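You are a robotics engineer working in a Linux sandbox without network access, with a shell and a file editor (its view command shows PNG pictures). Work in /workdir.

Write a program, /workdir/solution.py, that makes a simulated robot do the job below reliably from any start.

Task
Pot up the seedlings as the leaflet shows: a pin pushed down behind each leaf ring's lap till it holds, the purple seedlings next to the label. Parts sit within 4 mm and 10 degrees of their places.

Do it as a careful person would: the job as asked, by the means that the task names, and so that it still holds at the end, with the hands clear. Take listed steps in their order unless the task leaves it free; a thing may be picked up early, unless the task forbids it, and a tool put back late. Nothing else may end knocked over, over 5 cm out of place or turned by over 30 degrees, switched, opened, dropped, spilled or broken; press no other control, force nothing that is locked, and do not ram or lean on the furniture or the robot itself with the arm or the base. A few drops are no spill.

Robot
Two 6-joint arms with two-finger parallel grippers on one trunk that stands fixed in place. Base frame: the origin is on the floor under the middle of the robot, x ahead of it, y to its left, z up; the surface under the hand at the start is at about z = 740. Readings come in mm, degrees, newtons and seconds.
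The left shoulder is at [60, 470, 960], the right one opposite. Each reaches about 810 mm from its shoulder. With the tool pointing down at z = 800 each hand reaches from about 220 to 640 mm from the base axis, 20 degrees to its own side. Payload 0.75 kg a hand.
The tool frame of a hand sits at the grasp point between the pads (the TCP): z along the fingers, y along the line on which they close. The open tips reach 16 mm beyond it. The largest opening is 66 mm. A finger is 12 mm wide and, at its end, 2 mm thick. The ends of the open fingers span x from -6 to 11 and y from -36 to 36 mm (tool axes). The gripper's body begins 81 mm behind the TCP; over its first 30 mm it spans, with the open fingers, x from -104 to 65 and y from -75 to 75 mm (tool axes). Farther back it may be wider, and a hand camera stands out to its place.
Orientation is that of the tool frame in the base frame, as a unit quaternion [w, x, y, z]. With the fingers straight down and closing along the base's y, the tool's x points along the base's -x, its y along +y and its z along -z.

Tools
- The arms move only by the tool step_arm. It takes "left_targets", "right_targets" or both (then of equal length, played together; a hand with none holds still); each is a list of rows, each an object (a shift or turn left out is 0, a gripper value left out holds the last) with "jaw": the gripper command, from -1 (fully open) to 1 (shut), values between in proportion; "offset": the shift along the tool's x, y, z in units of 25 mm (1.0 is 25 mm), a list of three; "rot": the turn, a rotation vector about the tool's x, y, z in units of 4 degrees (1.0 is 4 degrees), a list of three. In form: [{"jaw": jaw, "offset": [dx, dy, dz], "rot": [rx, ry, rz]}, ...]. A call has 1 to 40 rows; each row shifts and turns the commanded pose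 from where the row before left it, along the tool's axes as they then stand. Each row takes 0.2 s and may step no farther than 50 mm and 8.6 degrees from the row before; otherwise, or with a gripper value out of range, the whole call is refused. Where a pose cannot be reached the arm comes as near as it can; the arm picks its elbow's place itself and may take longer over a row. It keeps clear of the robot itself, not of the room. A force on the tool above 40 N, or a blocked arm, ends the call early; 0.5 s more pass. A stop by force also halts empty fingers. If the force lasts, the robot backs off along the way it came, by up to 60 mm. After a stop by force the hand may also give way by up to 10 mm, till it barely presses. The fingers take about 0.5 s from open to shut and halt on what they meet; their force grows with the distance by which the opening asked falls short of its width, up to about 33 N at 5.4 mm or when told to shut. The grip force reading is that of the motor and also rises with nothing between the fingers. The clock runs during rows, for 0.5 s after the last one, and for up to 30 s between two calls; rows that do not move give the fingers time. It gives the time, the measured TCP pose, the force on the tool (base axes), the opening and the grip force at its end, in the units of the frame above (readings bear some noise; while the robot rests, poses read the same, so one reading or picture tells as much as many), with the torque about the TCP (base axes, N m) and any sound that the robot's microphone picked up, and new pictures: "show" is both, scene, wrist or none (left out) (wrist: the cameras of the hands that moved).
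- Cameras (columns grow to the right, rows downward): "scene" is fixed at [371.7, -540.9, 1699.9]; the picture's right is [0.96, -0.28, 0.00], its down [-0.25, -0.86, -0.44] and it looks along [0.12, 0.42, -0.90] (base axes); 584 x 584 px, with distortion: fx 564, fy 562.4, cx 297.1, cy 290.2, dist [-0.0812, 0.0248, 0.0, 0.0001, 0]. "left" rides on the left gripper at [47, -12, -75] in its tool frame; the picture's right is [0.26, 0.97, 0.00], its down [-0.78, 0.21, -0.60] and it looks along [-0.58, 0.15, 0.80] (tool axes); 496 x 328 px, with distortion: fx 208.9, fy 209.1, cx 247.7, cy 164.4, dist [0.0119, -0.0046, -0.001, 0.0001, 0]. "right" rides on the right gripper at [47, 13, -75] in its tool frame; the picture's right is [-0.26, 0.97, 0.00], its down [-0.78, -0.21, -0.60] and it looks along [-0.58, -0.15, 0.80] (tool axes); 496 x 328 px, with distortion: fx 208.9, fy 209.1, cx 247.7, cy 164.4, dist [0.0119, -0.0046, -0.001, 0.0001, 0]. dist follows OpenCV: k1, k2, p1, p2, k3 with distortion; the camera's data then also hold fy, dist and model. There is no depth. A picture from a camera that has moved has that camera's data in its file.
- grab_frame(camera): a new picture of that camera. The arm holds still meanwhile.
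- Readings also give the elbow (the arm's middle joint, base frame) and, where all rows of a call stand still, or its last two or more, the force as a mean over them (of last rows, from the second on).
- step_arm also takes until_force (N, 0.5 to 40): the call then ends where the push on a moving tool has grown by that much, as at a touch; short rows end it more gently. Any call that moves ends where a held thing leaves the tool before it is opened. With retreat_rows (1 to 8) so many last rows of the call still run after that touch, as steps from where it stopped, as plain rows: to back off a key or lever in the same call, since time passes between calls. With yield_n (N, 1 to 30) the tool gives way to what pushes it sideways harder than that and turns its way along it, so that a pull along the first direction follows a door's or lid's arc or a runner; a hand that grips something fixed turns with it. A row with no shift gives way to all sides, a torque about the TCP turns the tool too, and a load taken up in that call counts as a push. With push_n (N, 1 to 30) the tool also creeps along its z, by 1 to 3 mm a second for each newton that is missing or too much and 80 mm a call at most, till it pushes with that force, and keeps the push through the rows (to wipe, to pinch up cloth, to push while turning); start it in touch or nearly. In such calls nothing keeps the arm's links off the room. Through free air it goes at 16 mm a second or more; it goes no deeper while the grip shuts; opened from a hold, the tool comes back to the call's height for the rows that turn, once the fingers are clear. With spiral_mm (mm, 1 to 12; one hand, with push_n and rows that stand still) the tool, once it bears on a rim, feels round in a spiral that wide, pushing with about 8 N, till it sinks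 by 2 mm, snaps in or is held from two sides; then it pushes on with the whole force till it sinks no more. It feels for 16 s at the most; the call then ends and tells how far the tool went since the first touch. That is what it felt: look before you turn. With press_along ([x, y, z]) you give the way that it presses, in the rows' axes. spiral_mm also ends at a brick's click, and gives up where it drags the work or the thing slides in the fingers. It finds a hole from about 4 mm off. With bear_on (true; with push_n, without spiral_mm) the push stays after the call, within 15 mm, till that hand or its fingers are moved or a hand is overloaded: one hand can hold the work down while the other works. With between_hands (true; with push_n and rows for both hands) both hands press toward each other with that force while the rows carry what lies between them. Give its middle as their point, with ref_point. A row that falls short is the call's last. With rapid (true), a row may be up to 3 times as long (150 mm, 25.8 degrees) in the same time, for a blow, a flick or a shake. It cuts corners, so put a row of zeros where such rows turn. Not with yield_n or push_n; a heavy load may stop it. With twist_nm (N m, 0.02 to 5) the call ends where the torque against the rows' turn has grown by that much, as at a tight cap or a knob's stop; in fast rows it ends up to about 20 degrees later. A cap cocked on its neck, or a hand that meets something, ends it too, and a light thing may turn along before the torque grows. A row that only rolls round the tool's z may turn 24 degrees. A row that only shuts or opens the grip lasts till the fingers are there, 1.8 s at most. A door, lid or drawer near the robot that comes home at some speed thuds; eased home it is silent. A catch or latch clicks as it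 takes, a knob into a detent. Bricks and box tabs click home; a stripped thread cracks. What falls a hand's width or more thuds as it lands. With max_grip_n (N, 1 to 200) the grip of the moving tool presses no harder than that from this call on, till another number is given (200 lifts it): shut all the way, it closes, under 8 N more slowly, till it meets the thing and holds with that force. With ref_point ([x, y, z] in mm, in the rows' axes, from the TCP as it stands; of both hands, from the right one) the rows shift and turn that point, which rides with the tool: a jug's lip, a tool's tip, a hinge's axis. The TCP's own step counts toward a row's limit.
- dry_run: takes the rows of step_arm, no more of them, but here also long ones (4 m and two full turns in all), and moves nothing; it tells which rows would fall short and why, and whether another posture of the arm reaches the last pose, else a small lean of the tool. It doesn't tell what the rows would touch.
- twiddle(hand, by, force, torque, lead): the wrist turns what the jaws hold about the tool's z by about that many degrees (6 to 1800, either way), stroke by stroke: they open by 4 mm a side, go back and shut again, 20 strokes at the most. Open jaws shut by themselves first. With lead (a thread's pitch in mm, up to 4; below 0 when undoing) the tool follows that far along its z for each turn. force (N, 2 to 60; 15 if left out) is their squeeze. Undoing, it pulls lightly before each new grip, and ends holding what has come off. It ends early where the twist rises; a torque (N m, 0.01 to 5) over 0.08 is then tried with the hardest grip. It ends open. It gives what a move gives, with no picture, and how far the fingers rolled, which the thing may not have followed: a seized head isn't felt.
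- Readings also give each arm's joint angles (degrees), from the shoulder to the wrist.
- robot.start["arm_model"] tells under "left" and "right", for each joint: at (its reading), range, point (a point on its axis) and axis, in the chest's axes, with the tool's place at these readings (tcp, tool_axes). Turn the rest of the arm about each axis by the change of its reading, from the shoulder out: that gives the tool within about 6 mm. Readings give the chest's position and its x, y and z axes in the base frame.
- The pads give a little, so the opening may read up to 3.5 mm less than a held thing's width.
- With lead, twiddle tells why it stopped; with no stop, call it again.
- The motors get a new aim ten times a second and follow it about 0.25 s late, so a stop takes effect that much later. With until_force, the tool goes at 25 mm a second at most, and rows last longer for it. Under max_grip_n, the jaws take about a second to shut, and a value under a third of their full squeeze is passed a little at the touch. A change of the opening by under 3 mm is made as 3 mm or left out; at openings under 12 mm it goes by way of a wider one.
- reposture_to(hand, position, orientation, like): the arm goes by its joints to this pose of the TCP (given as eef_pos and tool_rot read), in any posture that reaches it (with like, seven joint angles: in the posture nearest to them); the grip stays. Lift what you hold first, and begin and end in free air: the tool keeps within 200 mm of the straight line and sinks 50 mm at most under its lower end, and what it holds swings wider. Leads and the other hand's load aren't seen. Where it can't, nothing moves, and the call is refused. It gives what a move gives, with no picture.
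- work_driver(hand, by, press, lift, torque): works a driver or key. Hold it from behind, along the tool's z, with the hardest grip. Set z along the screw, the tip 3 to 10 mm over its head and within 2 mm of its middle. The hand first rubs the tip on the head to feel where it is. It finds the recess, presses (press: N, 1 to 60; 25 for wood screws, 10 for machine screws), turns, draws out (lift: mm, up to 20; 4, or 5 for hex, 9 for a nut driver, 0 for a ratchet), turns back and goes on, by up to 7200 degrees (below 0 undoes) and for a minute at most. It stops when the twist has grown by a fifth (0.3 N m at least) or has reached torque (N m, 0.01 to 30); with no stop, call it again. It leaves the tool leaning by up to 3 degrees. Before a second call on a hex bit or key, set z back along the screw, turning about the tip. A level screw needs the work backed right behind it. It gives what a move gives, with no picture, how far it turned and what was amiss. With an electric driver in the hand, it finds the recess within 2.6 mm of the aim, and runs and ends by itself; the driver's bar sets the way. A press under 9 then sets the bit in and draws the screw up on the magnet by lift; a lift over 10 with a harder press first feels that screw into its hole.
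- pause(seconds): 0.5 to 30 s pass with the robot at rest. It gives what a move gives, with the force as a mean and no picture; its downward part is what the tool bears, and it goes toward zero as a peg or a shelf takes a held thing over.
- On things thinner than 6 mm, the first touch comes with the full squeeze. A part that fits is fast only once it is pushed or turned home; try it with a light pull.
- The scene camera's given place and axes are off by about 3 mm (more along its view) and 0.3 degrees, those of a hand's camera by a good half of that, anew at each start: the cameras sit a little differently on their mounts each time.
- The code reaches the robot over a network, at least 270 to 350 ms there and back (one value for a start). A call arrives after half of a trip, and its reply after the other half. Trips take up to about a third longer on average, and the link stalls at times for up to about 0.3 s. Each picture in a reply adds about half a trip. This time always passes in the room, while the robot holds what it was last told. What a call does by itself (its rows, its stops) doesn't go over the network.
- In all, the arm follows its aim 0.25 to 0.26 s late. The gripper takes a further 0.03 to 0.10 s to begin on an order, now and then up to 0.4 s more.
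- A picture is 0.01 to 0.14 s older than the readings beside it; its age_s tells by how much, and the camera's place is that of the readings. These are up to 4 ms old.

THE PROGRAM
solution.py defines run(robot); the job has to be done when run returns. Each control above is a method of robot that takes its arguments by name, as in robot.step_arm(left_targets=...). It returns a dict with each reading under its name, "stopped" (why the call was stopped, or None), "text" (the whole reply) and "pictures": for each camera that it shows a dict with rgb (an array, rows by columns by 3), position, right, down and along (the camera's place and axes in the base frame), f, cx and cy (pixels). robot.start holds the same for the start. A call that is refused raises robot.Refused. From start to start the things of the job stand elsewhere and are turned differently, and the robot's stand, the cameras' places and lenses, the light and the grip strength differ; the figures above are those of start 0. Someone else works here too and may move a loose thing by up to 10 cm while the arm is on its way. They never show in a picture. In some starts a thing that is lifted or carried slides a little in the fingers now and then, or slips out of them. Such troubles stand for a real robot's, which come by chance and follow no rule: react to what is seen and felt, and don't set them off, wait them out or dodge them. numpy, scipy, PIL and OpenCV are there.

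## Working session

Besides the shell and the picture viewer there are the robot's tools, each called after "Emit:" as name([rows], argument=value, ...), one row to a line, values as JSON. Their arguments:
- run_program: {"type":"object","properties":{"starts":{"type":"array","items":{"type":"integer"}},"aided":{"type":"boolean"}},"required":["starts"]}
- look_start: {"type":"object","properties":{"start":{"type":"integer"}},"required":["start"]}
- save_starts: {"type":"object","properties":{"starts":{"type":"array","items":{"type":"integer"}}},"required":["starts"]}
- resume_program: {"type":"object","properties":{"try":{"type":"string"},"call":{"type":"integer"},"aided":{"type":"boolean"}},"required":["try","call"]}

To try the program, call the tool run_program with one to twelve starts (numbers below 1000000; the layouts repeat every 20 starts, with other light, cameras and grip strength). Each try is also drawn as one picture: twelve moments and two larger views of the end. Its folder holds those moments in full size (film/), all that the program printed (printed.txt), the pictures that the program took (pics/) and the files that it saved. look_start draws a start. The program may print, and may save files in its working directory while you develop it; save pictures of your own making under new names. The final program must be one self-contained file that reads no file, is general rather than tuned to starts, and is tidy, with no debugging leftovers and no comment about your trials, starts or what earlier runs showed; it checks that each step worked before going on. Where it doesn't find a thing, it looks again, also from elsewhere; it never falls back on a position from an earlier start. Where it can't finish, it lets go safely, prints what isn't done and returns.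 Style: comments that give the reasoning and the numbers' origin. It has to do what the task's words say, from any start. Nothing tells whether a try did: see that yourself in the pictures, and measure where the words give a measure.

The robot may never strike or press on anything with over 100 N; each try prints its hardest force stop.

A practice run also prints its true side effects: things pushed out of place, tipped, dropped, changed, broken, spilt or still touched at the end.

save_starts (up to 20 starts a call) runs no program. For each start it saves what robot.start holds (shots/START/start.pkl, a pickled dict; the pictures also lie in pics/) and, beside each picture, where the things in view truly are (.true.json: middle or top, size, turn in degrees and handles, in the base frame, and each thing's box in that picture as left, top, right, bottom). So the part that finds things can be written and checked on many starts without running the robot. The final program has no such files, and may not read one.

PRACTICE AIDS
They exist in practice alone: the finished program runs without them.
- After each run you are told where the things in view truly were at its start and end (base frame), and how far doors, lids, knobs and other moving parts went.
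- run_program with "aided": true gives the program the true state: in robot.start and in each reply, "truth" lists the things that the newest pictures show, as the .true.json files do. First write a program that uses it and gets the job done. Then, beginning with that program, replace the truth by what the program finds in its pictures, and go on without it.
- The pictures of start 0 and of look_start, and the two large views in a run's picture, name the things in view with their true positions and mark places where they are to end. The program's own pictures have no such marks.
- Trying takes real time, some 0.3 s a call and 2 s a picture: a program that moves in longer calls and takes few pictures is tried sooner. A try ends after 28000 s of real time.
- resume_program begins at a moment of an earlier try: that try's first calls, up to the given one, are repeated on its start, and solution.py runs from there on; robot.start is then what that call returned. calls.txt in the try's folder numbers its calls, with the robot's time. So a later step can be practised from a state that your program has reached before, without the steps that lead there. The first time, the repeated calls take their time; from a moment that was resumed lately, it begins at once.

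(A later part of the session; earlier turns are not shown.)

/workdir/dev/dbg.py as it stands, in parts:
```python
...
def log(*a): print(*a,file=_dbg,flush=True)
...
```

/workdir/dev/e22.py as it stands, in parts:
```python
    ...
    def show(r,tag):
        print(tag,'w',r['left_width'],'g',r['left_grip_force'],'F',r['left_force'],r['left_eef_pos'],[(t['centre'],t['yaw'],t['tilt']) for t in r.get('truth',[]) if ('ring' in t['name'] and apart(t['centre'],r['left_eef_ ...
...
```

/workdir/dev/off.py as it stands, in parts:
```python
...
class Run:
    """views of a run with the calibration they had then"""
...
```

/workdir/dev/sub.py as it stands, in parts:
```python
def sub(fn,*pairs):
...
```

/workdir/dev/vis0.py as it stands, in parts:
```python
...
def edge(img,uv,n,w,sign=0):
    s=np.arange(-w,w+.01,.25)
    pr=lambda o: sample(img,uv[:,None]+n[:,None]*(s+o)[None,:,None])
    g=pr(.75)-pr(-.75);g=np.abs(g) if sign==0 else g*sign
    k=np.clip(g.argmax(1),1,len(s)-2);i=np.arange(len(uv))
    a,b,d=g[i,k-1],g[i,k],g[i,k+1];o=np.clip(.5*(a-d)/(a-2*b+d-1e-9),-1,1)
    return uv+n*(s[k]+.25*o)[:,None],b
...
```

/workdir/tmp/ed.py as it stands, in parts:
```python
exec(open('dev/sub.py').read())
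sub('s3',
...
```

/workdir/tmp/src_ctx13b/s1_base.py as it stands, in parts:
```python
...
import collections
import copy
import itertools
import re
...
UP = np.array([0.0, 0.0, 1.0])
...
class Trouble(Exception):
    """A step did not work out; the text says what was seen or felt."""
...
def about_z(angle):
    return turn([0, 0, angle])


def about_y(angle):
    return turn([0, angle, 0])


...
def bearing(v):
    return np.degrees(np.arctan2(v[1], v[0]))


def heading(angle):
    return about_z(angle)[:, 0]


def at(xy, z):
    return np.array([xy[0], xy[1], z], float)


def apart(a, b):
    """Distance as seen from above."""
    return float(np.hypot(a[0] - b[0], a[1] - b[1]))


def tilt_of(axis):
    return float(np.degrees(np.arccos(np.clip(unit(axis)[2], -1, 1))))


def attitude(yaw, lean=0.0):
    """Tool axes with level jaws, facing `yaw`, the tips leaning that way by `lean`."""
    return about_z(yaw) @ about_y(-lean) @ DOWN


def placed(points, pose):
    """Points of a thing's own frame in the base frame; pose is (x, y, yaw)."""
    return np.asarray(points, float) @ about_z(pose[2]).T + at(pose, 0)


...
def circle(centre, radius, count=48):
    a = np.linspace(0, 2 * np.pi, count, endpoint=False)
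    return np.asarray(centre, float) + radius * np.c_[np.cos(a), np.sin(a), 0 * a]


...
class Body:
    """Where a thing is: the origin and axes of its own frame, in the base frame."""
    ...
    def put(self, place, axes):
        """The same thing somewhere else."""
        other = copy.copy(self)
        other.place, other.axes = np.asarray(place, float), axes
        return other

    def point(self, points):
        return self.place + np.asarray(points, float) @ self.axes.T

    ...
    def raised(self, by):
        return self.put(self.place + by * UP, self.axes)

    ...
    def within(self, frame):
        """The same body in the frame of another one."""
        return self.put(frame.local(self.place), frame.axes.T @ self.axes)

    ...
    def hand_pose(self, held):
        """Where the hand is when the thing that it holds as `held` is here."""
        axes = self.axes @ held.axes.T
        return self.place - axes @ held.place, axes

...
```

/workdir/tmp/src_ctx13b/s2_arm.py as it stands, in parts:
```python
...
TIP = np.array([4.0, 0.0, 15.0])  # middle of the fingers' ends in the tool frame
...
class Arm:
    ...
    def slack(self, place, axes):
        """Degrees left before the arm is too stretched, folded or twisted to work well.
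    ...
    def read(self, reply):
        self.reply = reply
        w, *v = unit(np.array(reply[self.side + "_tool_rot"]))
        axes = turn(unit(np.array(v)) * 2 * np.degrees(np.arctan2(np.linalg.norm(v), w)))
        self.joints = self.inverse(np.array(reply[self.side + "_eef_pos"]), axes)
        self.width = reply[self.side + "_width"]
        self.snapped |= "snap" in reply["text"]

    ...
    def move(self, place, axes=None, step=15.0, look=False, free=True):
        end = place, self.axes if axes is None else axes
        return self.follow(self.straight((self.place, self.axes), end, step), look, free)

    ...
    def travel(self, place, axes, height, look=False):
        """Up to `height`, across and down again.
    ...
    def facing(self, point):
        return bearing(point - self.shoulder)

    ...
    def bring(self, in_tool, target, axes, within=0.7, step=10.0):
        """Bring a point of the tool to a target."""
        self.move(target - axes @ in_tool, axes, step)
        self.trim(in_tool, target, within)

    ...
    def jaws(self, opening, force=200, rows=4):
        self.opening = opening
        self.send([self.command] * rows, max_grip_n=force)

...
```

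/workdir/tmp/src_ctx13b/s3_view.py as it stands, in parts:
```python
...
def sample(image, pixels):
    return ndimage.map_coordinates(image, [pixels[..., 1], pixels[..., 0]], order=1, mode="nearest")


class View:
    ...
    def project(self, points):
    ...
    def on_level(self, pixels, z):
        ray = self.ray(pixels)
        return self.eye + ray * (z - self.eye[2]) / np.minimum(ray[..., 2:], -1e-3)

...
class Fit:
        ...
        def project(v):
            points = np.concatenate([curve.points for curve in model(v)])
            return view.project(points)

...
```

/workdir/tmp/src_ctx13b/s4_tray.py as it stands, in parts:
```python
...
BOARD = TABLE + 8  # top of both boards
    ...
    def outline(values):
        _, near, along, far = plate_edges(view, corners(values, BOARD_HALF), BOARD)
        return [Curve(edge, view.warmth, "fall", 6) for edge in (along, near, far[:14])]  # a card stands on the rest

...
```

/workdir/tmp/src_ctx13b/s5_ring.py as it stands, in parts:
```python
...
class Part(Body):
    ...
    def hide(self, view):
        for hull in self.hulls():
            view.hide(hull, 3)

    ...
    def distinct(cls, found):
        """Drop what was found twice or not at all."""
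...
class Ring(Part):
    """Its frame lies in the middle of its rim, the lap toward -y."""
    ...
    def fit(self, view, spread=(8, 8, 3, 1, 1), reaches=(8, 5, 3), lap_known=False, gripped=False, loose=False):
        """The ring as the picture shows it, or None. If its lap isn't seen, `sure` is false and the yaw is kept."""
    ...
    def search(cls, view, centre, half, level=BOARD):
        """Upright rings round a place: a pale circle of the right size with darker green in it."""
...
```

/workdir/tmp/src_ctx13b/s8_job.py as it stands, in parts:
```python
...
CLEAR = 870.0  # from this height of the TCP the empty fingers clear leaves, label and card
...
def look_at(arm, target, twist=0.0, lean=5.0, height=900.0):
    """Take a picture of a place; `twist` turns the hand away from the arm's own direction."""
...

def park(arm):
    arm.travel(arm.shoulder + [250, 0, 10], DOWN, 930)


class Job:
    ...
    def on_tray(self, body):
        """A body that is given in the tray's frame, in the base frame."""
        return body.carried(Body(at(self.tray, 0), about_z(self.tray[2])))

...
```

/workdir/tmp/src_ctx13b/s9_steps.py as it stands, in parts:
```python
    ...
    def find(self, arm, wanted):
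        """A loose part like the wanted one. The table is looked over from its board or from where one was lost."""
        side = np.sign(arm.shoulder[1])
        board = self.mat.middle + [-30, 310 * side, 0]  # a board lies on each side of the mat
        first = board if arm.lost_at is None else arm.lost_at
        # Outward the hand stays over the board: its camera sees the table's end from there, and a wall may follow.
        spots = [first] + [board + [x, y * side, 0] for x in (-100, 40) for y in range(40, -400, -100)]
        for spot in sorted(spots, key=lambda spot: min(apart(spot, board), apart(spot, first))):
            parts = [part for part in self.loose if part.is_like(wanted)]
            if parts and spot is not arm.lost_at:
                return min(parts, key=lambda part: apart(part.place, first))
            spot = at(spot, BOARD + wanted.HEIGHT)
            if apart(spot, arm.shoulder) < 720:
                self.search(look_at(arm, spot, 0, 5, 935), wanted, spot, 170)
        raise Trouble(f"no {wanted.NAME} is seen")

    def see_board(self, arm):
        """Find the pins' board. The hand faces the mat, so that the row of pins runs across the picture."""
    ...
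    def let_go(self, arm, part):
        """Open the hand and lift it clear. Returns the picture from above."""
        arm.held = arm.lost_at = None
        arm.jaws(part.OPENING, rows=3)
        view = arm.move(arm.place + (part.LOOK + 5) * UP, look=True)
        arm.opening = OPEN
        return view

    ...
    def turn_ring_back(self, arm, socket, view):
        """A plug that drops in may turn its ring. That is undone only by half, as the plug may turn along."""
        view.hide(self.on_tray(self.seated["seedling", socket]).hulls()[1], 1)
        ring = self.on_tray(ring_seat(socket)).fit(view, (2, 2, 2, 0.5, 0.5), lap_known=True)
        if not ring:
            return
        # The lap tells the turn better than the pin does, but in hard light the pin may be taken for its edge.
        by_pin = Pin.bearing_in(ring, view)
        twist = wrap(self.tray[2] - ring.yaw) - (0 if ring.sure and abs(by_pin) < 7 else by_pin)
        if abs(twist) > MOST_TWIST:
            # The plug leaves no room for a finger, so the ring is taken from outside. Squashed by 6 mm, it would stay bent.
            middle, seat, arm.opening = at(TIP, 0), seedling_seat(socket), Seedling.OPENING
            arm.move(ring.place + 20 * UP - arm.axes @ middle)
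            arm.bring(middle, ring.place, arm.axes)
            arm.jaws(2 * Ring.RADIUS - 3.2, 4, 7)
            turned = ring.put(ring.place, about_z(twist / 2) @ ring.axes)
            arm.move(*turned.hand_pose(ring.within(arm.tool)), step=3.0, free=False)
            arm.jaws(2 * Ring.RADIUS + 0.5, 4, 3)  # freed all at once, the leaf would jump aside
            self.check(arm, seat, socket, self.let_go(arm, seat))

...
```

```bash
cd /workdir && cat >> src/s5_ring.py <<'E'
class FallenRing(Ring):
    """A ring that has fallen over. Its cut edge is then in the shade, so it is told by its green outline."""

    MIDDLE = -Ring.HEIGHT / 2 * UP
    # Its corners; the lap stands out over the upper two thirds of its height.
    SHAPE = np.r_[circle((0, 0, 0), Ring.RADIUS), circle(2 * MIDDLE, Ring.RADIUS), Ring.LAP, Ring.LAP - 23 * UP]
    # It is gripped from outside, the tips 7 mm past its middle: they then clear a tray that it lies against.
    PIVOT, IN_HAND, OPENING = MIDDLE, np.array([3.5, 0.0, 9.0]), 54.0

    @classmethod
    def patches(cls, view):
        """The leaf-green patches of a ring's size, 1300 square mm or more: the place and the pixels of each."""
        leaf = ndimage.binary_opening(view.leaf() * view.free)
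        labels, count = ndimage.label(ndimage.binary_dilation(leaf, iterations=2))
        for label in range(1, count + 1):
            pixels = np.argwhere(leaf & (labels == label))[:, ::-1]
            points = view.on_level(pixels, BOARD + cls.RADIUS)
            if 1100 < cv2.contourArea(cv2.convexHull(np.float32(points[:, :2]))) < 4500:
                yield points.mean(0), pixels

    @classmethod
    def from_outlines(cls, views, near):
        """The ring whose outline fits the patches near a place in pictures from all sides, or None."""
        ways, outlines = circle((0, 0, 0), 1, 32)[:, :2].T, []
        for view in views:
            for pixels in (pixels for place, pixels in cls.patches(view) if apart(place, near) < 30):
                outermost = pixels[(pixels @ ways).argmax(0)]
                outlines.append((view, (pixels @ ways).max(0), sample(ndimage.minimum_filter(view.free, 5), outermost)))

        def ring(values):
            axes = about_z(values[3]) @ about_y(values[4]) @ about_z(values[5])
            return cls(near + values[:3] - axes @ cls.MIDDLE, axes)

        def misses(values):
            points = ring(values).point(cls.SHAPE)
            return np.concatenate([((view.project(points) @ ways).max(0) - reach + values[6]) * unhidden
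                                   for view, reach, unhidden in outlines])

        if len(outlines) < 3:
            return None
        # Only the lap tells the rim from the foot, so the fit is begun with the lap on every side.
        best = min((least_squares(misses, [0, 0, 0, yaw, 90, roll, 0], loss="soft_l1", x_scale=[1, 1, 1, 3, 3, 10, 1], max_nfev=20)
                    for yaw in range(0, 360, 60) for roll in range(0, 360, 60)), key=lambda fit: fit.cost)
        return ring(best.x) if np.abs(best.fun).mean() < 1.5 else None

    def holds(self):
        """The ways to grip it from its rim's side, in the hand's frame. The more the hand leans, the farther it can turn it."""
        for lean, twist in itertools.product(range(25, -1, -5), (0, -15, 15)):
            axes = attitude(bearing(-self.axes[:, 2]) + twist, lean).T @ self.axes
            yield self.put(self.IN_HAND - axes @ self.MIDDLE, axes)


E
python3 - <<'E'
exec(open('dev/sub.py').read())
sub('s5',("    PIVOT, IN_HAND, OPENING = MIDDLE, np.array([3.5, 0.0, 9.0]), 54.0","    IN_HAND, OPENING = np.array([3.5, 0.0, 9.0]), 54.0"))
sub('s9',
("""        for spot in sorted(spots, key=lambda spot: min(apart(spot, board), apart(spot, first))):
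""","""        views = []
        for spot in sorted(spots, key=lambda spot: min(apart(spot, board), apart(spot, first))):
"""),
("""                self.search(look_at(arm, spot, 0, 5, 935), wanted, spot, 170)
        raise Trouble(f"no {wanted.NAME} is seen")
""","""                views.append(look_at(arm, spot, 0, 5, 935))
                self.search(views[-1], wanted, spot, 170)
        fallen = isinstance(wanted, Ring) and self.find_fallen_ring(arm, views)
        if not fallen:
            raise Trouble(f"no {wanted.NAME} is seen")
        return self.stand_up(arm, fallen)

    def find_fallen_ring(self, arm, views):
        \"\"\"Go round each green patch that those pictures show. Returns the first that is a ring, or None.\"\"\"
        def without_seated(view):
            for part in self.seated.values():
                self.on_tray(part).hide(view)
            return view

        patches = [Body(place, np.eye(3)) for view in views for place, _ in FallenRing.patches(without_seated(view))
                   if apart(place, view.eye) < 220 and apart(place, arm.shoulder) < 680]
        for patch in Part.distinct(patches):
            # Standing back by 60 mm, the camera sees the ring's ends at a slant.
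            sides = [look_at(arm, patch.place - 60 * heading(arm.facing(patch.place) + twist), twist, 0, 845)
                     for twist in (-130, -45, 45, 130)]
            ring = FallenRing.from_outlines(map(without_seated, sides), patch.place)
            if ring:
                return ring
        return None

    def stand_up(self, arm, ring):
        \"\"\"Stand a fallen ring on its board, where the other rings have left room by now. Returns it as it then stands.\"\"\"
        spot = at(placed([-100, 50, 0], self.see_board(arm)), self.board)  # the corner that is nearest to the shoulder
        held = next((held for held in ring.holds()
                     if all(arm.slack(*ring.raised(up).hand_pose(held)) > -2 for up in (0, 50))), None)
        if not held:
            raise Trouble("the fallen ring is out of reach")
        arm.opening, (place, axes) = ring.OPENING, ring.hand_pose(held)
        arm.travel(place + 40 * UP, axes, CLEAR)
        arm.bring(ring.IN_HAND, ring.point(ring.MIDDLE), axes, 1.2)
        corners_held = held.point(ring.SHAPE)
        width = np.ptp(corners_held[corners_held[:, 2] < TIP[2], 1])
        with squeezing(arm, width):
            # Tips toward the shoulder, the hand can lean by 45 degrees before its body comes near the board.
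            # The ring rights itself from up to 48 degrees, its middle then 25 mm above its edge.
            axes = attitude(arm.facing(spot), max(tilt_of(-axes[:, 2]) - ring.tilt, -45))
            arm.travel(spot + 50 * UP - axes @ ring.IN_HAND, axes, CLEAR)
            arm.bring(ring.IN_HAND, spot + 26 * UP, axes, 3.0, 4.0)
        self.let_go(arm, ring)
        arm.lost_at = spot
        standing = Ring.search(look_at(arm, spot, 0, 5, 935), spot, 60)
        if not standing:
            raise Trouble("the fallen ring has not come to stand")
        return standing[0]
"""),
("""            # The plug leaves no room for a finger, so the ring is taken from outside. Squashed by 6 mm, it would stay bent.
""","""            # The plug leaves no room for a finger, so the ring is taken from outside.
"""),
("""            arm.jaws(2 * Ring.RADIUS - 3.2, 4, 7)
            turned = ring.put(ring.place, about_z(twist / 2) @ ring.axes)
            arm.move(*turned.hand_pose(ring.within(arm.tool)), step=3.0, free=False)
            arm.jaws(2 * Ring.RADIUS + 0.5, 4, 3)  # freed all at once, the leaf would jump aside
""","""            with squeezing(arm, 2 * Ring.RADIUS):
                turned = ring.put(ring.place, about_z(twist / 2) @ ring.axes)
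                arm.move(*turned.hand_pose(ring.within(arm.tool)), step=3.0, free=False)
"""))
sub('s8',("""def park(arm):""","""@contextlib.contextmanager
def squeezing(arm, width):
    \"\"\"Hold a ring from outside for a while, with about 1.5 N. Squashed twice as far, the leaf would stay bent.\"\"\"
    arm.jaws(width - 3.2, 4, 7)
    try:
        yield
    finally:
        arm.jaws(width + 0.5, 4, 3)  # freed all at once, it would jump aside


def park(arm):"""))
sub('s1',("import copy\n","import contextlib\nimport copy\n"))
E
sed -n '/^def tru/,/^def /p;/^def things/,/^def /p' dev/dbg.py | head -20; grep -n "^HOLDERS\|BOARD_" src/s4_tray.py | head -5; dev/t.sh <<'E'
R=Run('079_start94');print([t for t in R.log[30]['reply']['truth'] if 'ring' in t['name']][:1]);a=R[30].arm;print(a.upper,a.fore,a.hand,R.start['arm_model']['left']['range'])
E
```

```text
def things(r,key): return [t for t in r['truth'] if key in t['name']]
def say(a,tag=''):
def tru(arm,key,near):
    T=[t for t in arm.reply.get('truth',[]) if key in t['name']]
    if not T: return None
    t=min(T,key=lambda t:apart(t['centre'],near));return (t['centre'],t['yaw'],t['tilt']) if apart(t['centre'],near)<45 else None
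_fo=Arm.follow
_mv=open('moves.txt','w')
def _follow(self,path,*a,**k):
13:BOARD_HALF = np.array([150.0, 125.0])
14:HOLDERS = np.array([[x, -85.0, 0.0] for x in range(-110, 111, 44)])  # of the pins, in their board's frame
92:        _, near, along, far = plate_edges(view, corners(values, BOARD_HALF), BOARD)
96:            for x, y, yaw in rectangles(view, view.wood(), -view.wood(), BOARD_HALF, centre, BOARD)]
[{'name': 'rolled leaf ring', 'centre': [399.0, 456.0, 765.0], 'size': [38.0, 43.0, 34.0], 'yaw': -88.0, 'tilt': 0, 'foot_top_z': [748.0, 782.0]}]
305.88528895649756 299.98008267216676 199.75770323068895 [[-175.0, 175.0], [-104.0, 70.0], [0.0, 0.0], [2.0, 178.0], [-175.0, 175.0], [-105.0, 126.0], [-175.0, 175.0]]
```

```bash
cd /workdir && ls && ls src dev | head -100 && wc -l src/*.py && diff <(cat tmp/src_ctx13b/s*.py) solution.py && echo same && diff <(cat tmp/src_ctx13b/s*.py) <(cat src/s*.py)
```

```text
__pycache__
dev
pics
runs
shots
solution.py
src
start0
tmp
dev:
at.sh
dbg.py
e1.py
e10.py
e11.py
e12.py
e13.py
e14.py
e2.py
e20.py
e21.py
e22.py
e23.py
e24.py
e25.py
e26.py
e27.py
e28.py
e29.py
e3.py
e30.py
e4.py
e5.py
e6.py
e7.py
e8.py
e9.py
jam.py
kin.py
laps.py
last.sh
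lib0.py
mk.sh
mont.py
off.py
pics.py
pins.py
pinv.py
plot.py
seg.sh
state.py
sub.py
t.sh
trayfit.py
vis0.py
yaws.py

src:
s1_base.py
s2_arm.py
s3_view.py
s4_tray.py
s5_ring.py
s6_pin.py
s7_plant.py
s8_job.py
s9_steps.py
   163 src/s1_base.py
   335 src/s2_arm.py
   266 src/s3_view.py
   162 src/s4_tray.py
   195 src/s5_ring.py
    80 src/s6_pin.py
   145 src/s7_plant.py
   248 src/s8_job.py
   475 src/s9_steps.py
  2069 total
same
16a17
> import contextlib
1068a1070,1121
> class FallenRing(Ring):
>     """A ring that has fallen over. Its cut edge is then in the shade, so it is told by its green outline."""
> 
>     MIDDLE = -Ring.HEIGHT / 2 * UP
>     # Its corners; the lap stands out over the upper two thirds of its height.
>     SHAPE = np.r_[circle((0, 0, 0), Ring.RADIUS), circle(2 * MIDDLE, Ring.RADIUS), Ring.LAP, Ring.LAP - 23 * UP]
>     # It is gripped from outside, the tips 7 mm past its middle: they then clear a tray that it lies against.
>     IN_HAND, OPENING = np.array([3.5, 0.0, 9.0]), 54.0
> 
>     @classmethod
>     def patches(cls, view):
>         """The leaf-green patches of a ring's size, 1300 square mm or more: the place and the pixels of each."""
>         leaf = ndimage.binary_opening(view.leaf() * view.free)
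>         labels, count = ndimage.label(ndimage.binary_dilation(leaf, iterations=2))
>         for label in range(1, count + 1):
>             pixels = np.argwhere(leaf & (labels == label))[:, ::-1]
>             points = view.on_level(pixels, BOARD + cls.RADIUS)
>             if 1100 < cv2.contourArea(cv2.convexHull(np.float32(points[:, :2]))) < 4500:
>                 yield points.mean(0), pixels
> 
>     @classmethod
>     def from_outlines(cls, views, near):
>         """The ring whose outline fits the patches near a place in pictures from all sides, or None."""
>         ways, outlines = circle((0, 0, 0), 1, 32)[:, :2].T, []
>         for view in views:
>             for pixels in (pixels for place, pixels in cls.patches(view) if apart(place, near) < 30):
>                 outermost = pixels[(pixels @ ways).argmax(0)]
>                 outlines.append((view, (pixels @ ways).max(0), sample(ndimage.minimum_filter(view.free, 5), outermost)))
> 
>         def ring(values):
>             axes = about_z(values[3]) @ about_y(values[4]) @ about_z(values[5])
>             return cls(near + values[:3] - axes @ cls.MIDDLE, axes)
> 
>         def misses(values):
>             points = ring(values).point(cls.SHAPE)
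>             return np.concatenate([((view.project(points) @ ways).max(0) - reach + values[6]) * unhidden
>                                    for view, reach, unhidden in outlines])
> 
>         if len(outlines) < 3:
>             return None
>         # Only the lap tells the rim from the foot, so the fit is begun with the lap on every side.
>         best = min((least_squares(misses, [0, 0, 0, yaw, 90, roll, 0], loss="soft_l1", x_scale=[1, 1, 1, 3, 3, 10, 1], max_nfev=20)
>                     for yaw in range(0, 360, 60) for roll in range(0, 360, 60)), key=lambda fit: fit.cost)
>         return ring(best.x) if np.abs(best.fun).mean() < 1.5 else None
> 
>     def holds(self):
>         """The ways to grip it from its rim's side, in the hand's frame. The more the hand leans, the farther it can turn it."""
>         for lean, twist in itertools.product(range(25, -1, -5), (0, -15, 15)):
>             axes = attitude(bearing(-self.axes[:, 2]) + twist, lean).T @ self.axes
>             yield self.put(self.IN_HAND - axes @ self.MIDDLE, axes)
> 
> 
1343a1397,1406
> @contextlib.contextmanager
> def squeezing(arm, width):
>     """Hold a ring from outside for a while, with about 1.5 N. Squashed twice as far, the leaf would stay bent."""
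>     arm.jaws(width - 3.2, 4, 7)
>     try:
>         yield
>     finally:
>         arm.jaws(width + 0.5, 4, 3)  # freed all at once, it would jump aside
> 
> 
1556a1620
>         views = []
1563,1564c1627,1675
<                 self.search(look_at(arm, spot, 0, 5, 935), wanted, spot, 170)
<         raise Trouble(f"no {wanted.NAME} is seen")
---
>                 views.append(look_at(arm, spot, 0, 5, 935))
>                 self.search(views[-1], wanted, spot, 170)
>         fallen = isinstance(wanted, Ring) and self.find_fallen_ring(arm, views)
>         if not fallen:
>             raise Trouble(f"no {wanted.NAME} is seen")
>         return self.stand_up(arm, fallen)
> 
>     def find_fallen_ring(self, arm, views):
>         """Go round each green patch that those pictures show. Returns the first that is a ring, or None."""
>         def without_seated(view):
>             for part in self.seated.values():
>                 self.on_tray(part).hide(view)
>             return view
> 
>         patches = [Body(place, np.eye(3)) for view in views for place, _ in FallenRing.patches(without_seated(view))
>                    if apart(place, view.eye) < 220 and apart(place, arm.shoulder) < 680]
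>         for patch in Part.distinct(patches):
>             # Standing back by 60 mm, the camera sees the ring's ends at a slant.
>             sides = [look_at(arm, patch.place - 60 * heading(arm.facing(patch.place) + twist), twist, 0, 845)
>                      for twist in (-130, -45, 45, 130)]
>             ring = FallenRing.from_outlines(map(without_seated, sides), patch.place)
>             if ring:
>                 return ring
>         return None
> 
>     def stand_up(self, arm, ring):
>         """Stand a fallen ring on its board, where the other rings have left room by now. Returns it as it then stands."""
>         spot = at(placed([-100, 50, 0], self.see_board(arm)), self.board)  # the corner that is nearest to the shoulder
>         held = next((held for held in ring.holds()
>                      if all(arm.slack(*ring.raised(up).hand_pose(held)) > -2 for up in (0, 50))), None)
>         if not held:
>             raise Trouble("the fallen ring is out of reach")
>         arm.opening, (place, axes) = ring.OPENING, ring.hand_pose(held)
>         arm.travel(place + 40 * UP, axes, CLEAR)
>         arm.bring(ring.IN_HAND, ring.point(ring.MIDDLE), axes, 1.2)
>         corners_held = held.point(ring.SHAPE)
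>         width = np.ptp(corners_held[corners_held[:, 2] < TIP[2], 1])
>         with squeezing(arm, width):
>             # Tips toward the shoulder, the hand can lean by 45 degrees before its body comes near the board.
>             # The ring rights itself from up to 48 degrees, its middle then 25 mm above its edge.
>             axes = attitude(arm.facing(spot), max(tilt_of(-axes[:, 2]) - ring.tilt, -45))
>             arm.travel(spot + 50 * UP - axes @ ring.IN_HAND, axes, CLEAR)
>             arm.bring(ring.IN_HAND, spot + 26 * UP, axes, 3.0, 4.0)
>         self.let_go(arm, ring)
>         arm.lost_at = spot
>         standing = Ring.search(look_at(arm, spot, 0, 5, 935), spot, 60)
>         if not standing:
>             raise Trouble("the fallen ring has not come to stand")
>         return standing[0]
1864c1975
<             # The plug leaves no room for a finger, so the ring is taken from outside. Squashed by 6 mm, it would stay bent.
---
>             # The plug leaves no room for a finger, so the ring is taken from outside.
1868,1871c1979,1981
<             arm.jaws(2 * Ring.RADIUS - 3.2, 4, 7)
<             turned = ring.put(ring.place, about_z(twist / 2) @ ring.axes)
<             arm.move(*turned.hand_pose(ring.within(arm.tool)), step=3.0, free=False)
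<             arm.jaws(2 * Ring.RADIUS + 0.5, 4, 3)  # freed all at once, the leaf would jump aside
---
>             with squeezing(arm, 2 * Ring.RADIUS):
>                 turned = ring.put(ring.place, about_z(twist / 2) @ ring.axes)
>                 arm.move(*turned.hand_pose(ring.within(arm.tool)), step=3.0, free=False)
```

```bash
cd /workdir && cat src/s9*.py
```

```text
    # -- finding, taking and carrying parts --

    def note(self, parts):
        """Remember parts that a picture shows outside their seats."""
        for part in parts:
            if all(apart(part.place, self.on_tray(other).place) > 25 for other in self.seated.values() if other.is_like(part)):
                self.forget(part.place)
                self.loose.append(part)

    def forget(self, place):
        self.loose = [part for part in self.loose if apart(part.place, place) > 20]

    def search(self, view, wanted, centre, half):
        """Note the parts of one kind round a place, on the boards or on the mat."""
        found = wanted.search(view, centre, half)
        self.note(part.put(at(part.place, TABLE + part.HEIGHT), part.axes) if self.mat.room(part.place[None])[0] > 0
                  and not self.over_tray(part.place) else part for part in found)

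    def find(self, arm, wanted):
        """A loose part like the wanted one. The table is looked over from its board or from where one was lost."""
        side = np.sign(arm.shoulder[1])
        board = self.mat.middle + [-30, 310 * side, 0]  # a board lies on each side of the mat
        first = board if arm.lost_at is None else arm.lost_at
        # Outward the hand stays over the board: its camera sees the table's end from there, and a wall may follow.
        spots = [first] + [board + [x, y * side, 0] for x in (-100, 40) for y in range(40, -400, -100)]
        views = []
        for spot in sorted(spots, key=lambda spot: min(apart(spot, board), apart(spot, first))):
            parts = [part for part in self.loose if part.is_like(wanted)]
            if parts and spot is not arm.lost_at:
                return min(parts, key=lambda part: apart(part.place, first))
            spot = at(spot, BOARD + wanted.HEIGHT)
            if apart(spot, arm.shoulder) < 720:
                views.append(look_at(arm, spot, 0, 5, 935))
                self.search(views[-1], wanted, spot, 170)
        fallen = isinstance(wanted, Ring) and self.find_fallen_ring(arm, views)
        if not fallen:
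            raise Trouble(f"no {wanted.NAME} is seen")
        return self.stand_up(arm, fallen)

    def find_fallen_ring(self, arm, views):
        """Go round each green patch that those pictures show. Returns the first that is a ring, or None."""
        def without_seated(view):
            for part in self.seated.values():
                self.on_tray(part).hide(view)
            return view

        patches = [Body(place, np.eye(3)) for view in views for place, _ in FallenRing.patches(without_seated(view))
                   if apart(place, view.eye) < 220 and apart(place, arm.shoulder) < 680]
        for patch in Part.distinct(patches):
            # Standing back by 60 mm, the camera sees the ring's ends at a slant.
            sides = [look_at(arm, patch.place - 60 * heading(arm.facing(patch.place) + twist), twist, 0, 845)
                     for twist in (-130, -45, 45, 130)]
            ring = FallenRing.from_outlines(map(without_seated, sides), patch.place)
            if ring:
                return ring
        return None

    def stand_up(self, arm, ring):
        """Stand a fallen ring on its board, where the other rings have left room by now. Returns it as it then stands."""
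        spot = at(placed([-100, 50, 0], self.see_board(arm)), self.board)  # the corner that is nearest to the shoulder
        held = next((held for held in ring.holds()
                     if all(arm.slack(*ring.raised(up).hand_pose(held)) > -2 for up in (0, 50))), None)
        if not held:
            raise Trouble("the fallen ring is out of reach")
        arm.opening, (place, axes) = ring.OPENING, ring.hand_pose(held)
        arm.travel(place + 40 * UP, axes, CLEAR)
        arm.bring(ring.IN_HAND, ring.point(ring.MIDDLE), axes, 1.2)
        corners_held = held.point(ring.SHAPE)
        width = np.ptp(corners_held[corners_held[:, 2] < TIP[2], 1])
        with squeezing(arm, width):
            # Tips toward the shoulder, the hand can lean by 45 degrees before its body comes near the board.
            # The ring rights itself from up to 48 degrees, its middle then 25 mm above its edge.
            axes = attitude(arm.facing(spot), max(tilt_of(-axes[:, 2]) - ring.tilt, -45))
            arm.travel(spot + 50 * UP - axes @ ring.IN_HAND, axes, CLEAR)
            arm.bring(ring.IN_HAND, spot + 26 * UP, axes, 3.0, 4.0)
        self.let_go(arm, ring)
        arm.lost_at = spot
        standing = Ring.search(look_at(arm, spot, 0, 5, 935), spot, 60)
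        if not standing:
            raise Trouble("the fallen ring has not come to stand")
        return standing[0]

    def see_board(self, arm):
        """Find the pins' board. The hand faces the mat, so that the row of pins runs across the picture."""
        for dx, dy in sorted(itertools.product((0, -70, 70), (0, -50, 50, 100)), key=np.linalg.norm):
            spot = self.mat.middle + [dx - 30, dy + 215, 0]
            fit = search_board(look_at(arm, spot, -85 - arm.facing(spot), 10, 960), spot)
            if fit:
                return fit.values
        raise Trouble("the pins' board is not seen")

    def take_pin(self, arm, goal):
        """Pins are too thin to be told from afar, so the hand goes from holder to holder."""
        for _ in HOLDERS:
            if self.board_pose is None:
                self.board_pose = self.see_board(arm)
            holder = placed(HOLDERS[self.holder % len(HOLDERS)], self.board_pose)
            try:
                self.take(arm, Pin(at(holder, self.board + Pin.HEIGHT), np.eye(3)), goal)
                break
            except Trouble:
                self.board_pose, self.holder = None, self.holder + 1  # perhaps the board has been moved
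        else:
            raise Trouble("no pin is found")
        arm.move(arm.grip.place + 35 * UP, step=8, free=False)
        if arm.place[2] < arm.grip.place[2] + 26 and arm.width > SHUT:  # the board's weight makes the arm sag by 13 mm
            arm.move(arm.grip.place, step=8, free=False)
            self.let_go(arm, goal)
            raise Trouble("the pin sticks in its holder")

    def take(self, arm, part, *goals):
        """Grip a part so that the arm can take it to the goals."""
        arm.opening, arm.lost_at = part.OPENING, part.place
        for _ in range(5):
            part = part.upright(arm.facing(part.place) - 185 - part.yaw if isinstance(part, Pin) else 0)
            held = plan_grip(arm, part, *goals)
            if not held:
                raise Trouble(f"the {part.NAME} is out of the {arm.side} arm's reach")
            view = arm.travel(*part.raised(part.LOOK).hand_pose(held), CLEAR, look=True)
            seen = part.locate(view)
            if not seen:
                self.forget(arm.lost_at)
                if not isinstance(part, Pin):
                    self.search(view, part, part.place, 130)
                raise Trouble(f"the {part.NAME} is no longer where it was")
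            shift, twist, _ = seen.off(part)
            part = seen.upright(0 if seen.sure else 60)  # a lap that isn't seen may be behind a finger
            if seen.sure and shift < 5 and twist < 8:
                break
        else:
            raise Trouble(f"the {part.NAME} is not seen clearly")
        place, axes = part.hand_pose(held)
        place = at(place, seen.hand_pose(held)[0][2])  # a tilted ring's wall is higher on one side
        arm.move(place + (part.LOOK - 20) * UP, axes)
        arm.move(place, axes, 10)
        arm.trim(held.place, place + axes @ held.place, 1.2, 1.2 if isinstance(part, Ring) else 2)
        arm.jaws(*part.GRIP, rows=7)
        if arm.width < SHUT:
            self.let_go(arm, part)
            raise Trouble(f"the fingers have missed the {part.NAME}")
        arm.held, arm.source, arm.grip = part.within(arm.tool), part, arm.tool
        self.forget(arm.lost_at)

    def carry(self, arm, goal, height):
        """Take the held part to a pose, and see how it now lies in the hand. Returns the picture."""
        if arm.slack(*goal.hand_pose(arm.held)) < -5:
            self.put_back(arm)
            raise Trouble(f"the {goal.NAME} can't be taken to its place as it is held")
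        view = arm.travel(*goal.hand_pose(arm.held), height, look=True)
        for shift in 0 * UP, 25 * UP, 12 * arm.axes[:, 1]:  # against another background it may show better
            view = arm.move(arm.place + shift, look=True) if shift.any() else view
            part = arm.width > SHUT and arm.held.carried(view.tool).locate(view, gripped=True)
            if part:
                arm.held, arm.lost_at = part.within(view.tool), part.place
                break
        else:
            if arm.width < SHUT:
                arm.held = None
                raise Trouble(f"the {goal.NAME} is no longer in the hand")
            if not isinstance(goal, Seedling):  # its ring forgives a few millimetres
                raise Trouble(f"the {goal.NAME} is not seen clearly in the hand")
        arm.held.carried(view.tool).hide(view)
        return view

    def hover(self, arm, seat):
        """Carry the held part close above its seat, until both it and the tray are seen to stay put. Returns the picture."""
        (high, low), height = arm.held.HOVERS, arm.held.CARRY
        above, from_afar = high, np.inf
        for _ in range(8):
            view = self.carry(arm, self.on_tray(seat).raised(above), height)
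            moved = self.track_tray(view)
            if moved is None and from_afar > 3:  # too little of it shows from here
                from_afar, moved = self.see_tray(arm), np.inf
            if above == low and (moved or 0) < 3 and not arm.astray:
                return view
            above, height = (high, arm.held.CARRY) if (moved or 0) > 10 or arm.astray else (low, 0)
        raise Trouble("the tray does not stay put")

    def lower(self, arm, goal, entry, end, within=0.7):
        """Line the held part's foot up over its goal at one height, and lower it to another."""
        foot, axes = arm.held.foot, goal.hand_pose(arm.held)[1]
        arm.bring(foot, at(goal.foot, entry), axes, within, step=4.0)
        arm.move(arm.place - (arm.point(foot)[2] - end) * UP, step=3.0, free=False)

    def let_go(self, arm, part):
        """Open the hand and lift it clear. Returns the picture from above."""
        arm.held = arm.lost_at = None
        arm.jaws(part.OPENING, rows=3)
        view = arm.move(arm.place + (part.LOOK + 5) * UP, look=True)
        arm.opening = OPEN
        return view

    def put_back(self, arm):
        """Set the held part down where it came from."""
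        part = arm.source
        if arm.slack(*part.hand_pose(arm.held)) < -5:  # it has swung too far in the fingers to be set upright there
            part = part.put(part.place, arm.grip.axes @ arm.held.axes)
        arm.travel(*part.raised(30).hand_pose(arm.held), part.CARRY)
        self.lower(arm, part, part.foot[2] + 26, part.foot[2] + 1)
        self.let_go(arm, part)
        self.note([part])

    def examine(self, arm, seat, socket, view=None, leeway=1.0):
        """The part that is seen at a seat, or None. It counts as seated within the task's limits, and else as loose."""
        part = None
        self.seated.pop((seat.NAME, socket), None)
        for twist in 0, -30, 30:
            if twist or not view:
                view = look_at(arm, self.on_tray(seat).place, twist, 5, seat.place[2] + 90)
                self.track_tray(view, seat)
            goal = self.on_tray(seat)
            part = goal.locate(view) or part
            shift, twist, tilt = part.off(goal) if part else (np.inf, 0, 0)
            if max(shift / 4, twist / MOST_TWIST, tilt / 6) < leeway and part.sure:
                self.seated[seat.NAME, socket], arm.lost_at = self.in_tray(part), None
                self.forget(part.place)
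                return part
        if part:
            arm.lost_at = part.place
            self.note([part])
        return part

    def check(self, arm, seat, socket, view=None, leeway=1.0):
        part = self.examine(arm, seat, socket, view, leeway)
        if not part:  # it may lie across its seat, so no other part can go there
            raise Stuck(f"the {seat.NAME} is not seen in its place")
        if (seat.NAME, socket) not in self.seated:
            shift, *angles = part.off(self.on_tray(seat))
            raise Trouble(f"the {seat.NAME} sits {shift:.1f} mm and {max(angles):.0f} degrees off")

    def dropped_in(self, arm, seat, socket):
        """Whether a part that has left the hand too early has landed in its seat, where no second one must go."""
        if self.failures[seat.NAME, socket] and not arm.held:
            self.examine(arm, seat, socket)
        return (seat.NAME, socket) in self.seated

    # -- steps 2 to 6. Each may be begun anew, also with its part in the hand. --

    def seat_ring(self, socket):
        arm, seat = self.left, ring_seat(socket)
        if self.dropped_in(arm, seat, socket):
            return
        if not arm.held:
            self.take(arm, self.find(arm, seat), self.on_tray(seat))
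            if self.mat.room(arm.source.place[None])[0] == 0:
                # The arm's readings are a little off that far from the tray, and a pin's height can't be seen.
                self.board += (arm.source.foot[2] - self.board) / 2
        ring = arm.held.carried(arm.tool)
        if ring.off(self.on_tray(seat))[0] < 4:  # it stands in its collar, and only has to be turned
            arm.move(*ring.upright(wrap(self.tray[2] - ring.yaw)).hand_pose(arm.held), step=3.0, free=False)
        else:
            self.hover(arm, seat)
            goal, foot = self.on_tray(seat), arm.held.foot
            # The collar leaves it 1 mm all round. Once it is half way in, it may drop the rest.
            arm.bring(foot, at(goal.place, COLLAR + 3), goal.hand_pose(arm.held)[1], 2.0, 4.0)
            arm.ease(foot, at(goal.place, COLLAR), 4)
        self.check(arm, seat, socket, self.let_go(arm, seat))

    def see_ring(self, view, ring, tilt=1.0):
        """The ring under the pin, or None. The pin hides the lap, so the ring's turn is taken as it was."""
        view.arm.held.carried(view.tool).hide(view)
        seen = ring.fit(view, (3, 3, 2, tilt, tilt), lap_known=True)
        return seen and seen.put(seen.place, about_z(ring.yaw - seen.yaw) @ seen.axes)

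    def seat_pin(self, socket):
        arm, (high, low) = self.left, Pin.HOVERS
        seat = Pin(Ring.POCKET + (Pin.HEIGHT - Pin.DEPTH) * UP, np.eye(3))  # in the ring's frame
        ring = self.on_tray(self.seated["ring", socket])
        fresh = not arm.held
        if fresh:
            self.take_pin(arm, seat.carried(ring))
        # First the pin is held beside the lap, where neither hides the other.
        view = self.carry(arm, seat.moved([0, -7, high, 0, 0, 0]).carried(ring).upright(), Pin.CARRY)
        if fresh:  # now it is known where its point stood, in case it has to be put back
            arm.source = arm.held.carried(arm.grip)
            # If the closing fingers have jolted it up, its length is misjudged, and it seems to lie beside their middle.
            if abs(arm.held.place[1]) > 1.8:
                self.put_back(arm)
                raise Trouble("the pin sits badly in the fingers")
        ring = ring.fit(view, (3, 3, 2, 1, 1), lap_known=True)
        if not ring or not ring.sure:
            self.see_tray(arm)
            self.check(arm, ring_seat(socket), socket)
            raise Trouble("the ring's lap is not seen")
        pin, tip = seat.carried(ring).upright(), arm.held.foot
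        ring = self.see_ring(arm.move(*pin.raised(low).hand_pose(arm.held), step=8, look=True), ring) or ring
        # Pushed onto the leaf's edge, the pin would throw the ring over. So it is first eased in and looked at.
        # Once it is in, it may tilt the ring a little, but must not be drawn back: the ring would come along.
        arm.ease(tip, ring.point(Ring.POCKET), 4)
        seen = self.see_ring(arm.look(), ring, 4.0)
        point = seen and seen.local(arm.point(tip))
        if not seen or point[2] > -2 or abs(np.hypot(*point[:2]) + Ring.POCKET[1]) > 3.5:
            raise Trouble("the pin has missed the gap behind the lap")
        # The loose ring turns with the pin, which is therefore pushed down where the lap ought to be.
        # The push ends about 1 mm farther out than it is aimed, which is 2.5 degrees of the ring.
        home = ring.upright(self.tray[2] + 2.5 - ring.yaw).point(Ring.POCKET) - (Pin.DEPTH + 4.5) * UP
        for _ in range(5):
            arm.press(tip, home, 26)
            if arm.snapped or arm.point(tip)[2] > home[2] + 2 or arm.width < SHUT:
                break
            # That deep without a snap, it has slid up in the fingers. They take it anew, nearer its end.
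            arm.jaws(8)
            arm.move(arm.place + 6 * UP, step=3.0)
            arm.jaws(0)
        if not arm.snapped:
            raise Trouble("the pin does not snap in")
        arm.trim(tip, home, 0.8, np.inf, 2)
        # A pin that has got outside the lap may snap, too, but would fall when let go. Its lower half then shows.
        if arm.held.carried(arm.tool).shows(arm.look(), 25, 34):
            raise Trouble("the pin has gone down outside the lap")
        view, self.holder = self.let_go(arm, seat), self.holder + 1
        if not seat.carried(ring.locate(view) or ring).shows(view, 3, 16):
            raise Stuck("the pin does not stand in its ring")
        self.seated["pin", socket] = seat.carried(ring_seat(socket))
        self.check(arm, ring_seat(socket), socket, view)

    def relay_place(self, seedling, seat):
        """A free place on the mat where the right hand can leave a seedling for the left one, both most upright."""
        spots = self.mat.places(21)  # the plug's foot needs 14 mm, the open hand 70 from whatever is tall
        spots = spots[~self.over_tray(spots, 23) & (spots[:, 0] > 250)]  # nearer, the arm would meet the trunk
        others = [part.place for part in self.loose if apart(part.place, seedling.place) > 20]
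        for other in *placed(np.r_[SOCKETS, [SLOT]], self.tray), *others:
            spots = spots[np.linalg.norm((spots - other)[:, :2], axis=1) > 75]
        far = np.maximum(*(np.linalg.norm((spots - arm.shoulder)[:, :2], axis=1) for arm in (self.left, self.right)))
        for lean, yaw in itertools.product(range(0, 31, 4), range(0, 360, 20) if len(spots) else ()):
            place = seedling.put(at(spots[far.argmin()], TABLE + seedling.HEIGHT), about_z(self.tray[2] + yaw))
            if any(holds(self.left, (place, self.on_tray(seat)), lean)) and any(holds(self.right, (place, seedling), lean)):
                return place
        raise Trouble("there is no room on the mat to pass the seedling on")

    def relay(self, seat):
        """The seedlings are out of the left arm's reach, and the rings out of the right one's."""
        arm = self.right
        park(self.left)
        seedling = arm.source if arm.held else self.find(arm, seat)
        place = self.relay_place(seedling.upright(), seat)
        if not arm.held:
            self.take(arm, seedling, place)
        self.carry(arm, place.raised(30), Seedling.CARRY)
        self.lower(arm, place, TABLE + 6, TABLE, 2.0)
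        seedling = place.locate(self.let_go(arm, place))
        park(arm)
        if not seedling:
            arm.lost_at = place.place
            raise Trouble("the seedling is not seen where it was set down")
        self.note([seedling])
        return seedling

    def seat_seedling(self, socket):
        arm, seat = self.left, seedling_seat(socket)
        if self.dropped_in(arm, seat, socket):
            return
        if not arm.held:
            # From farther than 615 mm the hand would have to lean by over 15 degrees, and would meet the ring less exactly.
            near = [part for part in self.loose if part.is_like(seat) and apart(part.place, arm.shoulder) < 615
                    and plan_grip(arm, part.upright(), self.on_tray(seat))]
            self.take(arm, near[-1] if near else self.relay(seat), self.on_tray(seat))
        self.hover(arm, seat)
        # Opening inside the ring, a finger would hook it. So the fingers stay 3 mm above it, and the plug drops the rest.
        goal, foot, rim = self.on_tray(seat), arm.held.foot, SEAT + Ring.HEIGHT
        end = rim + 3 + max((foot - TIP_CORNERS) @ goal.hand_pose(arm.held)[1][2])
        self.lower(arm, goal, rim + 3, end)
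        arm.trim(foot, at(goal.place, end), 0.8, 1.5, 4)
        for _ in range(5):
            if arm.point(foot)[2] < end - 1.5:  # the last step has overshot
                arm.nudge(at(goal.place, end) - arm.point(foot), foot)
        view = self.let_go(arm, seat)
        self.check(arm, seat, socket, view)
        self.turn_ring_back(arm, socket, view)

    def turn_ring_back(self, arm, socket, view):
        """A plug that drops in may turn its ring. That is undone only by half, as the plug may turn along."""
        view.hide(self.on_tray(self.seated["seedling", socket]).hulls()[1], 1)
        ring = self.on_tray(ring_seat(socket)).fit(view, (2, 2, 2, 0.5, 0.5), lap_known=True)
        if not ring:
            return
        # The lap tells the turn better than the pin does, but in hard light the pin may be taken for its edge.
        by_pin = Pin.bearing_in(ring, view)
        twist = wrap(self.tray[2] - ring.yaw) - (0 if ring.sure and abs(by_pin) < 7 else by_pin)
        if abs(twist) > MOST_TWIST:
            # The plug leaves no room for a finger, so the ring is taken from outside.
            middle, seat, arm.opening = at(TIP, 0), seedling_seat(socket), Seedling.OPENING
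            arm.move(ring.place + 20 * UP - arm.axes @ middle)
            arm.bring(middle, ring.place, arm.axes)
            with squeezing(arm, 2 * Ring.RADIUS):
                turned = ring.put(ring.place, about_z(twist / 2) @ ring.axes)
                arm.move(*turned.hand_pose(ring.within(arm.tool)), step=3.0, free=False)
            self.check(arm, seat, socket, self.let_go(arm, seat))

    def seat_label(self, socket):
        arm = self.right
        seat = self.in_tray(self.on_tray(Label(SLOT + 62 * UP, np.eye(3))).seen_from(arm.shoulder))
        if self.dropped_in(arm, seat, socket):
            return
        if not arm.held:
            park(self.left)
            self.see_tray(arm)
            self.take(arm, self.find(arm, seat).seen_from(arm.shoulder), self.on_tray(seat))
        # Past the label the tray shows well enough to tell whether it has been moved, but not to place it better.
        tray, view = self.tray, self.carry(arm, self.on_tray(seat).raised(60), Label.CARRY)
        if (self.track_tray(view) or 0) > 10:
            raise Trouble("the tray has been moved")
        self.tray = tray
        # The slot's funnel forgives 2 mm, so the slot itself is measured, with the label's point drawn back beside it.
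        mouth = seat.raised(SLOT[2] - seat.foot[2])
        place, axes = self.on_tray(mouth).hand_pose(arm.held)
        closer = fit_slot(arm.move(place + axes @ [14, 26, -28], axes, 8, look=True), self.tray)
        self.tray = self.tray if closer is None else closer
        goal, tip = self.on_tray(seat), arm.held.foot
        arm.move(*self.on_tray(mouth).raised(6).hand_pose(arm.held), step=4.0)
        # It goes in without force, and from 4 N on it would slide out of the fingers.
        arm.ease(tip, at(goal.foot, SLOT[2]), 7)
        if arm.point(tip)[2] < SLOT[2] - 4:
            arm.press(tip, goal.foot, 2)
        # On the slot's edge it may have slid or swung in the fingers, and would fall over when let go.
        label = arm.held.carried(arm.tool)
        label = label.locate(arm.look()) or label
        arm.held, (shift, _, tilt) = label.within(arm.tool), label.off(goal)
        if shift > 7 or tilt > 8:
            raise Trouble("the label has met the slot's edge")
        self.check(arm, seat, socket, self.let_go(arm, seat))

    def inspect(self, _):
        """A last look at the seedlings, which the hand may have brushed when it came with the next part."""
        park(self.right)
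        self.see_tray(self.left)
        for socket in range(6):
            self.check(self.left, seedling_seat(socket), socket, leeway=1.4)
        self.inspected = True

    def undone(self):
        """What is still to do, in the leaflet's order."""
        parts = [(name, socket) for name, count in (("ring", 6), ("pin", 6), ("seedling", 6), ("label", 1))
                 for socket in range(count) if (name, socket) not in self.seated]
        return [("tray", 0)] * (not self.tray_within(2)) + parts + [("last look", 0)] * (not self.inspected)

    def work(self):
        """Do the first step that isn't done, until none is left or one has failed six times."""
        steps = {"tray": self.seat_tray, "ring": self.seat_ring, "pin": self.seat_pin, "seedling": self.seat_seedling,
                 "label": self.seat_label, "last look": self.inspect}
        while self.undone():
            name, socket = self.undone()[0]
            try:
                for arm in self.left, self.right:
                    if arm.held and arm.held.NAME != name:
                        self.put_back(arm)
                steps[name](socket)
            except Trouble as trouble:
                print(f"{name} {socket + 1}: {trouble}")
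                self.failures[name, socket] += 1
                if self.failures[name, socket] > 5 or isinstance(trouble, Stuck):
                    raise

    def leave(self, arm):
        """Set down what the hand still holds, and take the hand away."""
        if arm.held:
            self.put_back(arm)
        park(arm)


def run(robot):
    job = Job(robot)
    try:
        for arm in job.left, job.right:
            arm.reposture(arm.shoulder + [250, 0, 10], DOWN)
        job.work()
    except (Trouble, robot.Refused) as trouble:
        print(f"Giving up: {trouble}")
    for arm in job.left, job.right:
        try:
            job.leave(arm)
        except (Trouble, robot.Refused) as trouble:
            print(f"The {arm.side} hand is not clear: {trouble}")
    undone = ", ".join(f"{name} {socket + 1}" for name, socket in job.undone())
    print(f"Not done: {undone}" if undone else "All six seedlings are potted up, and the label is in.")
```

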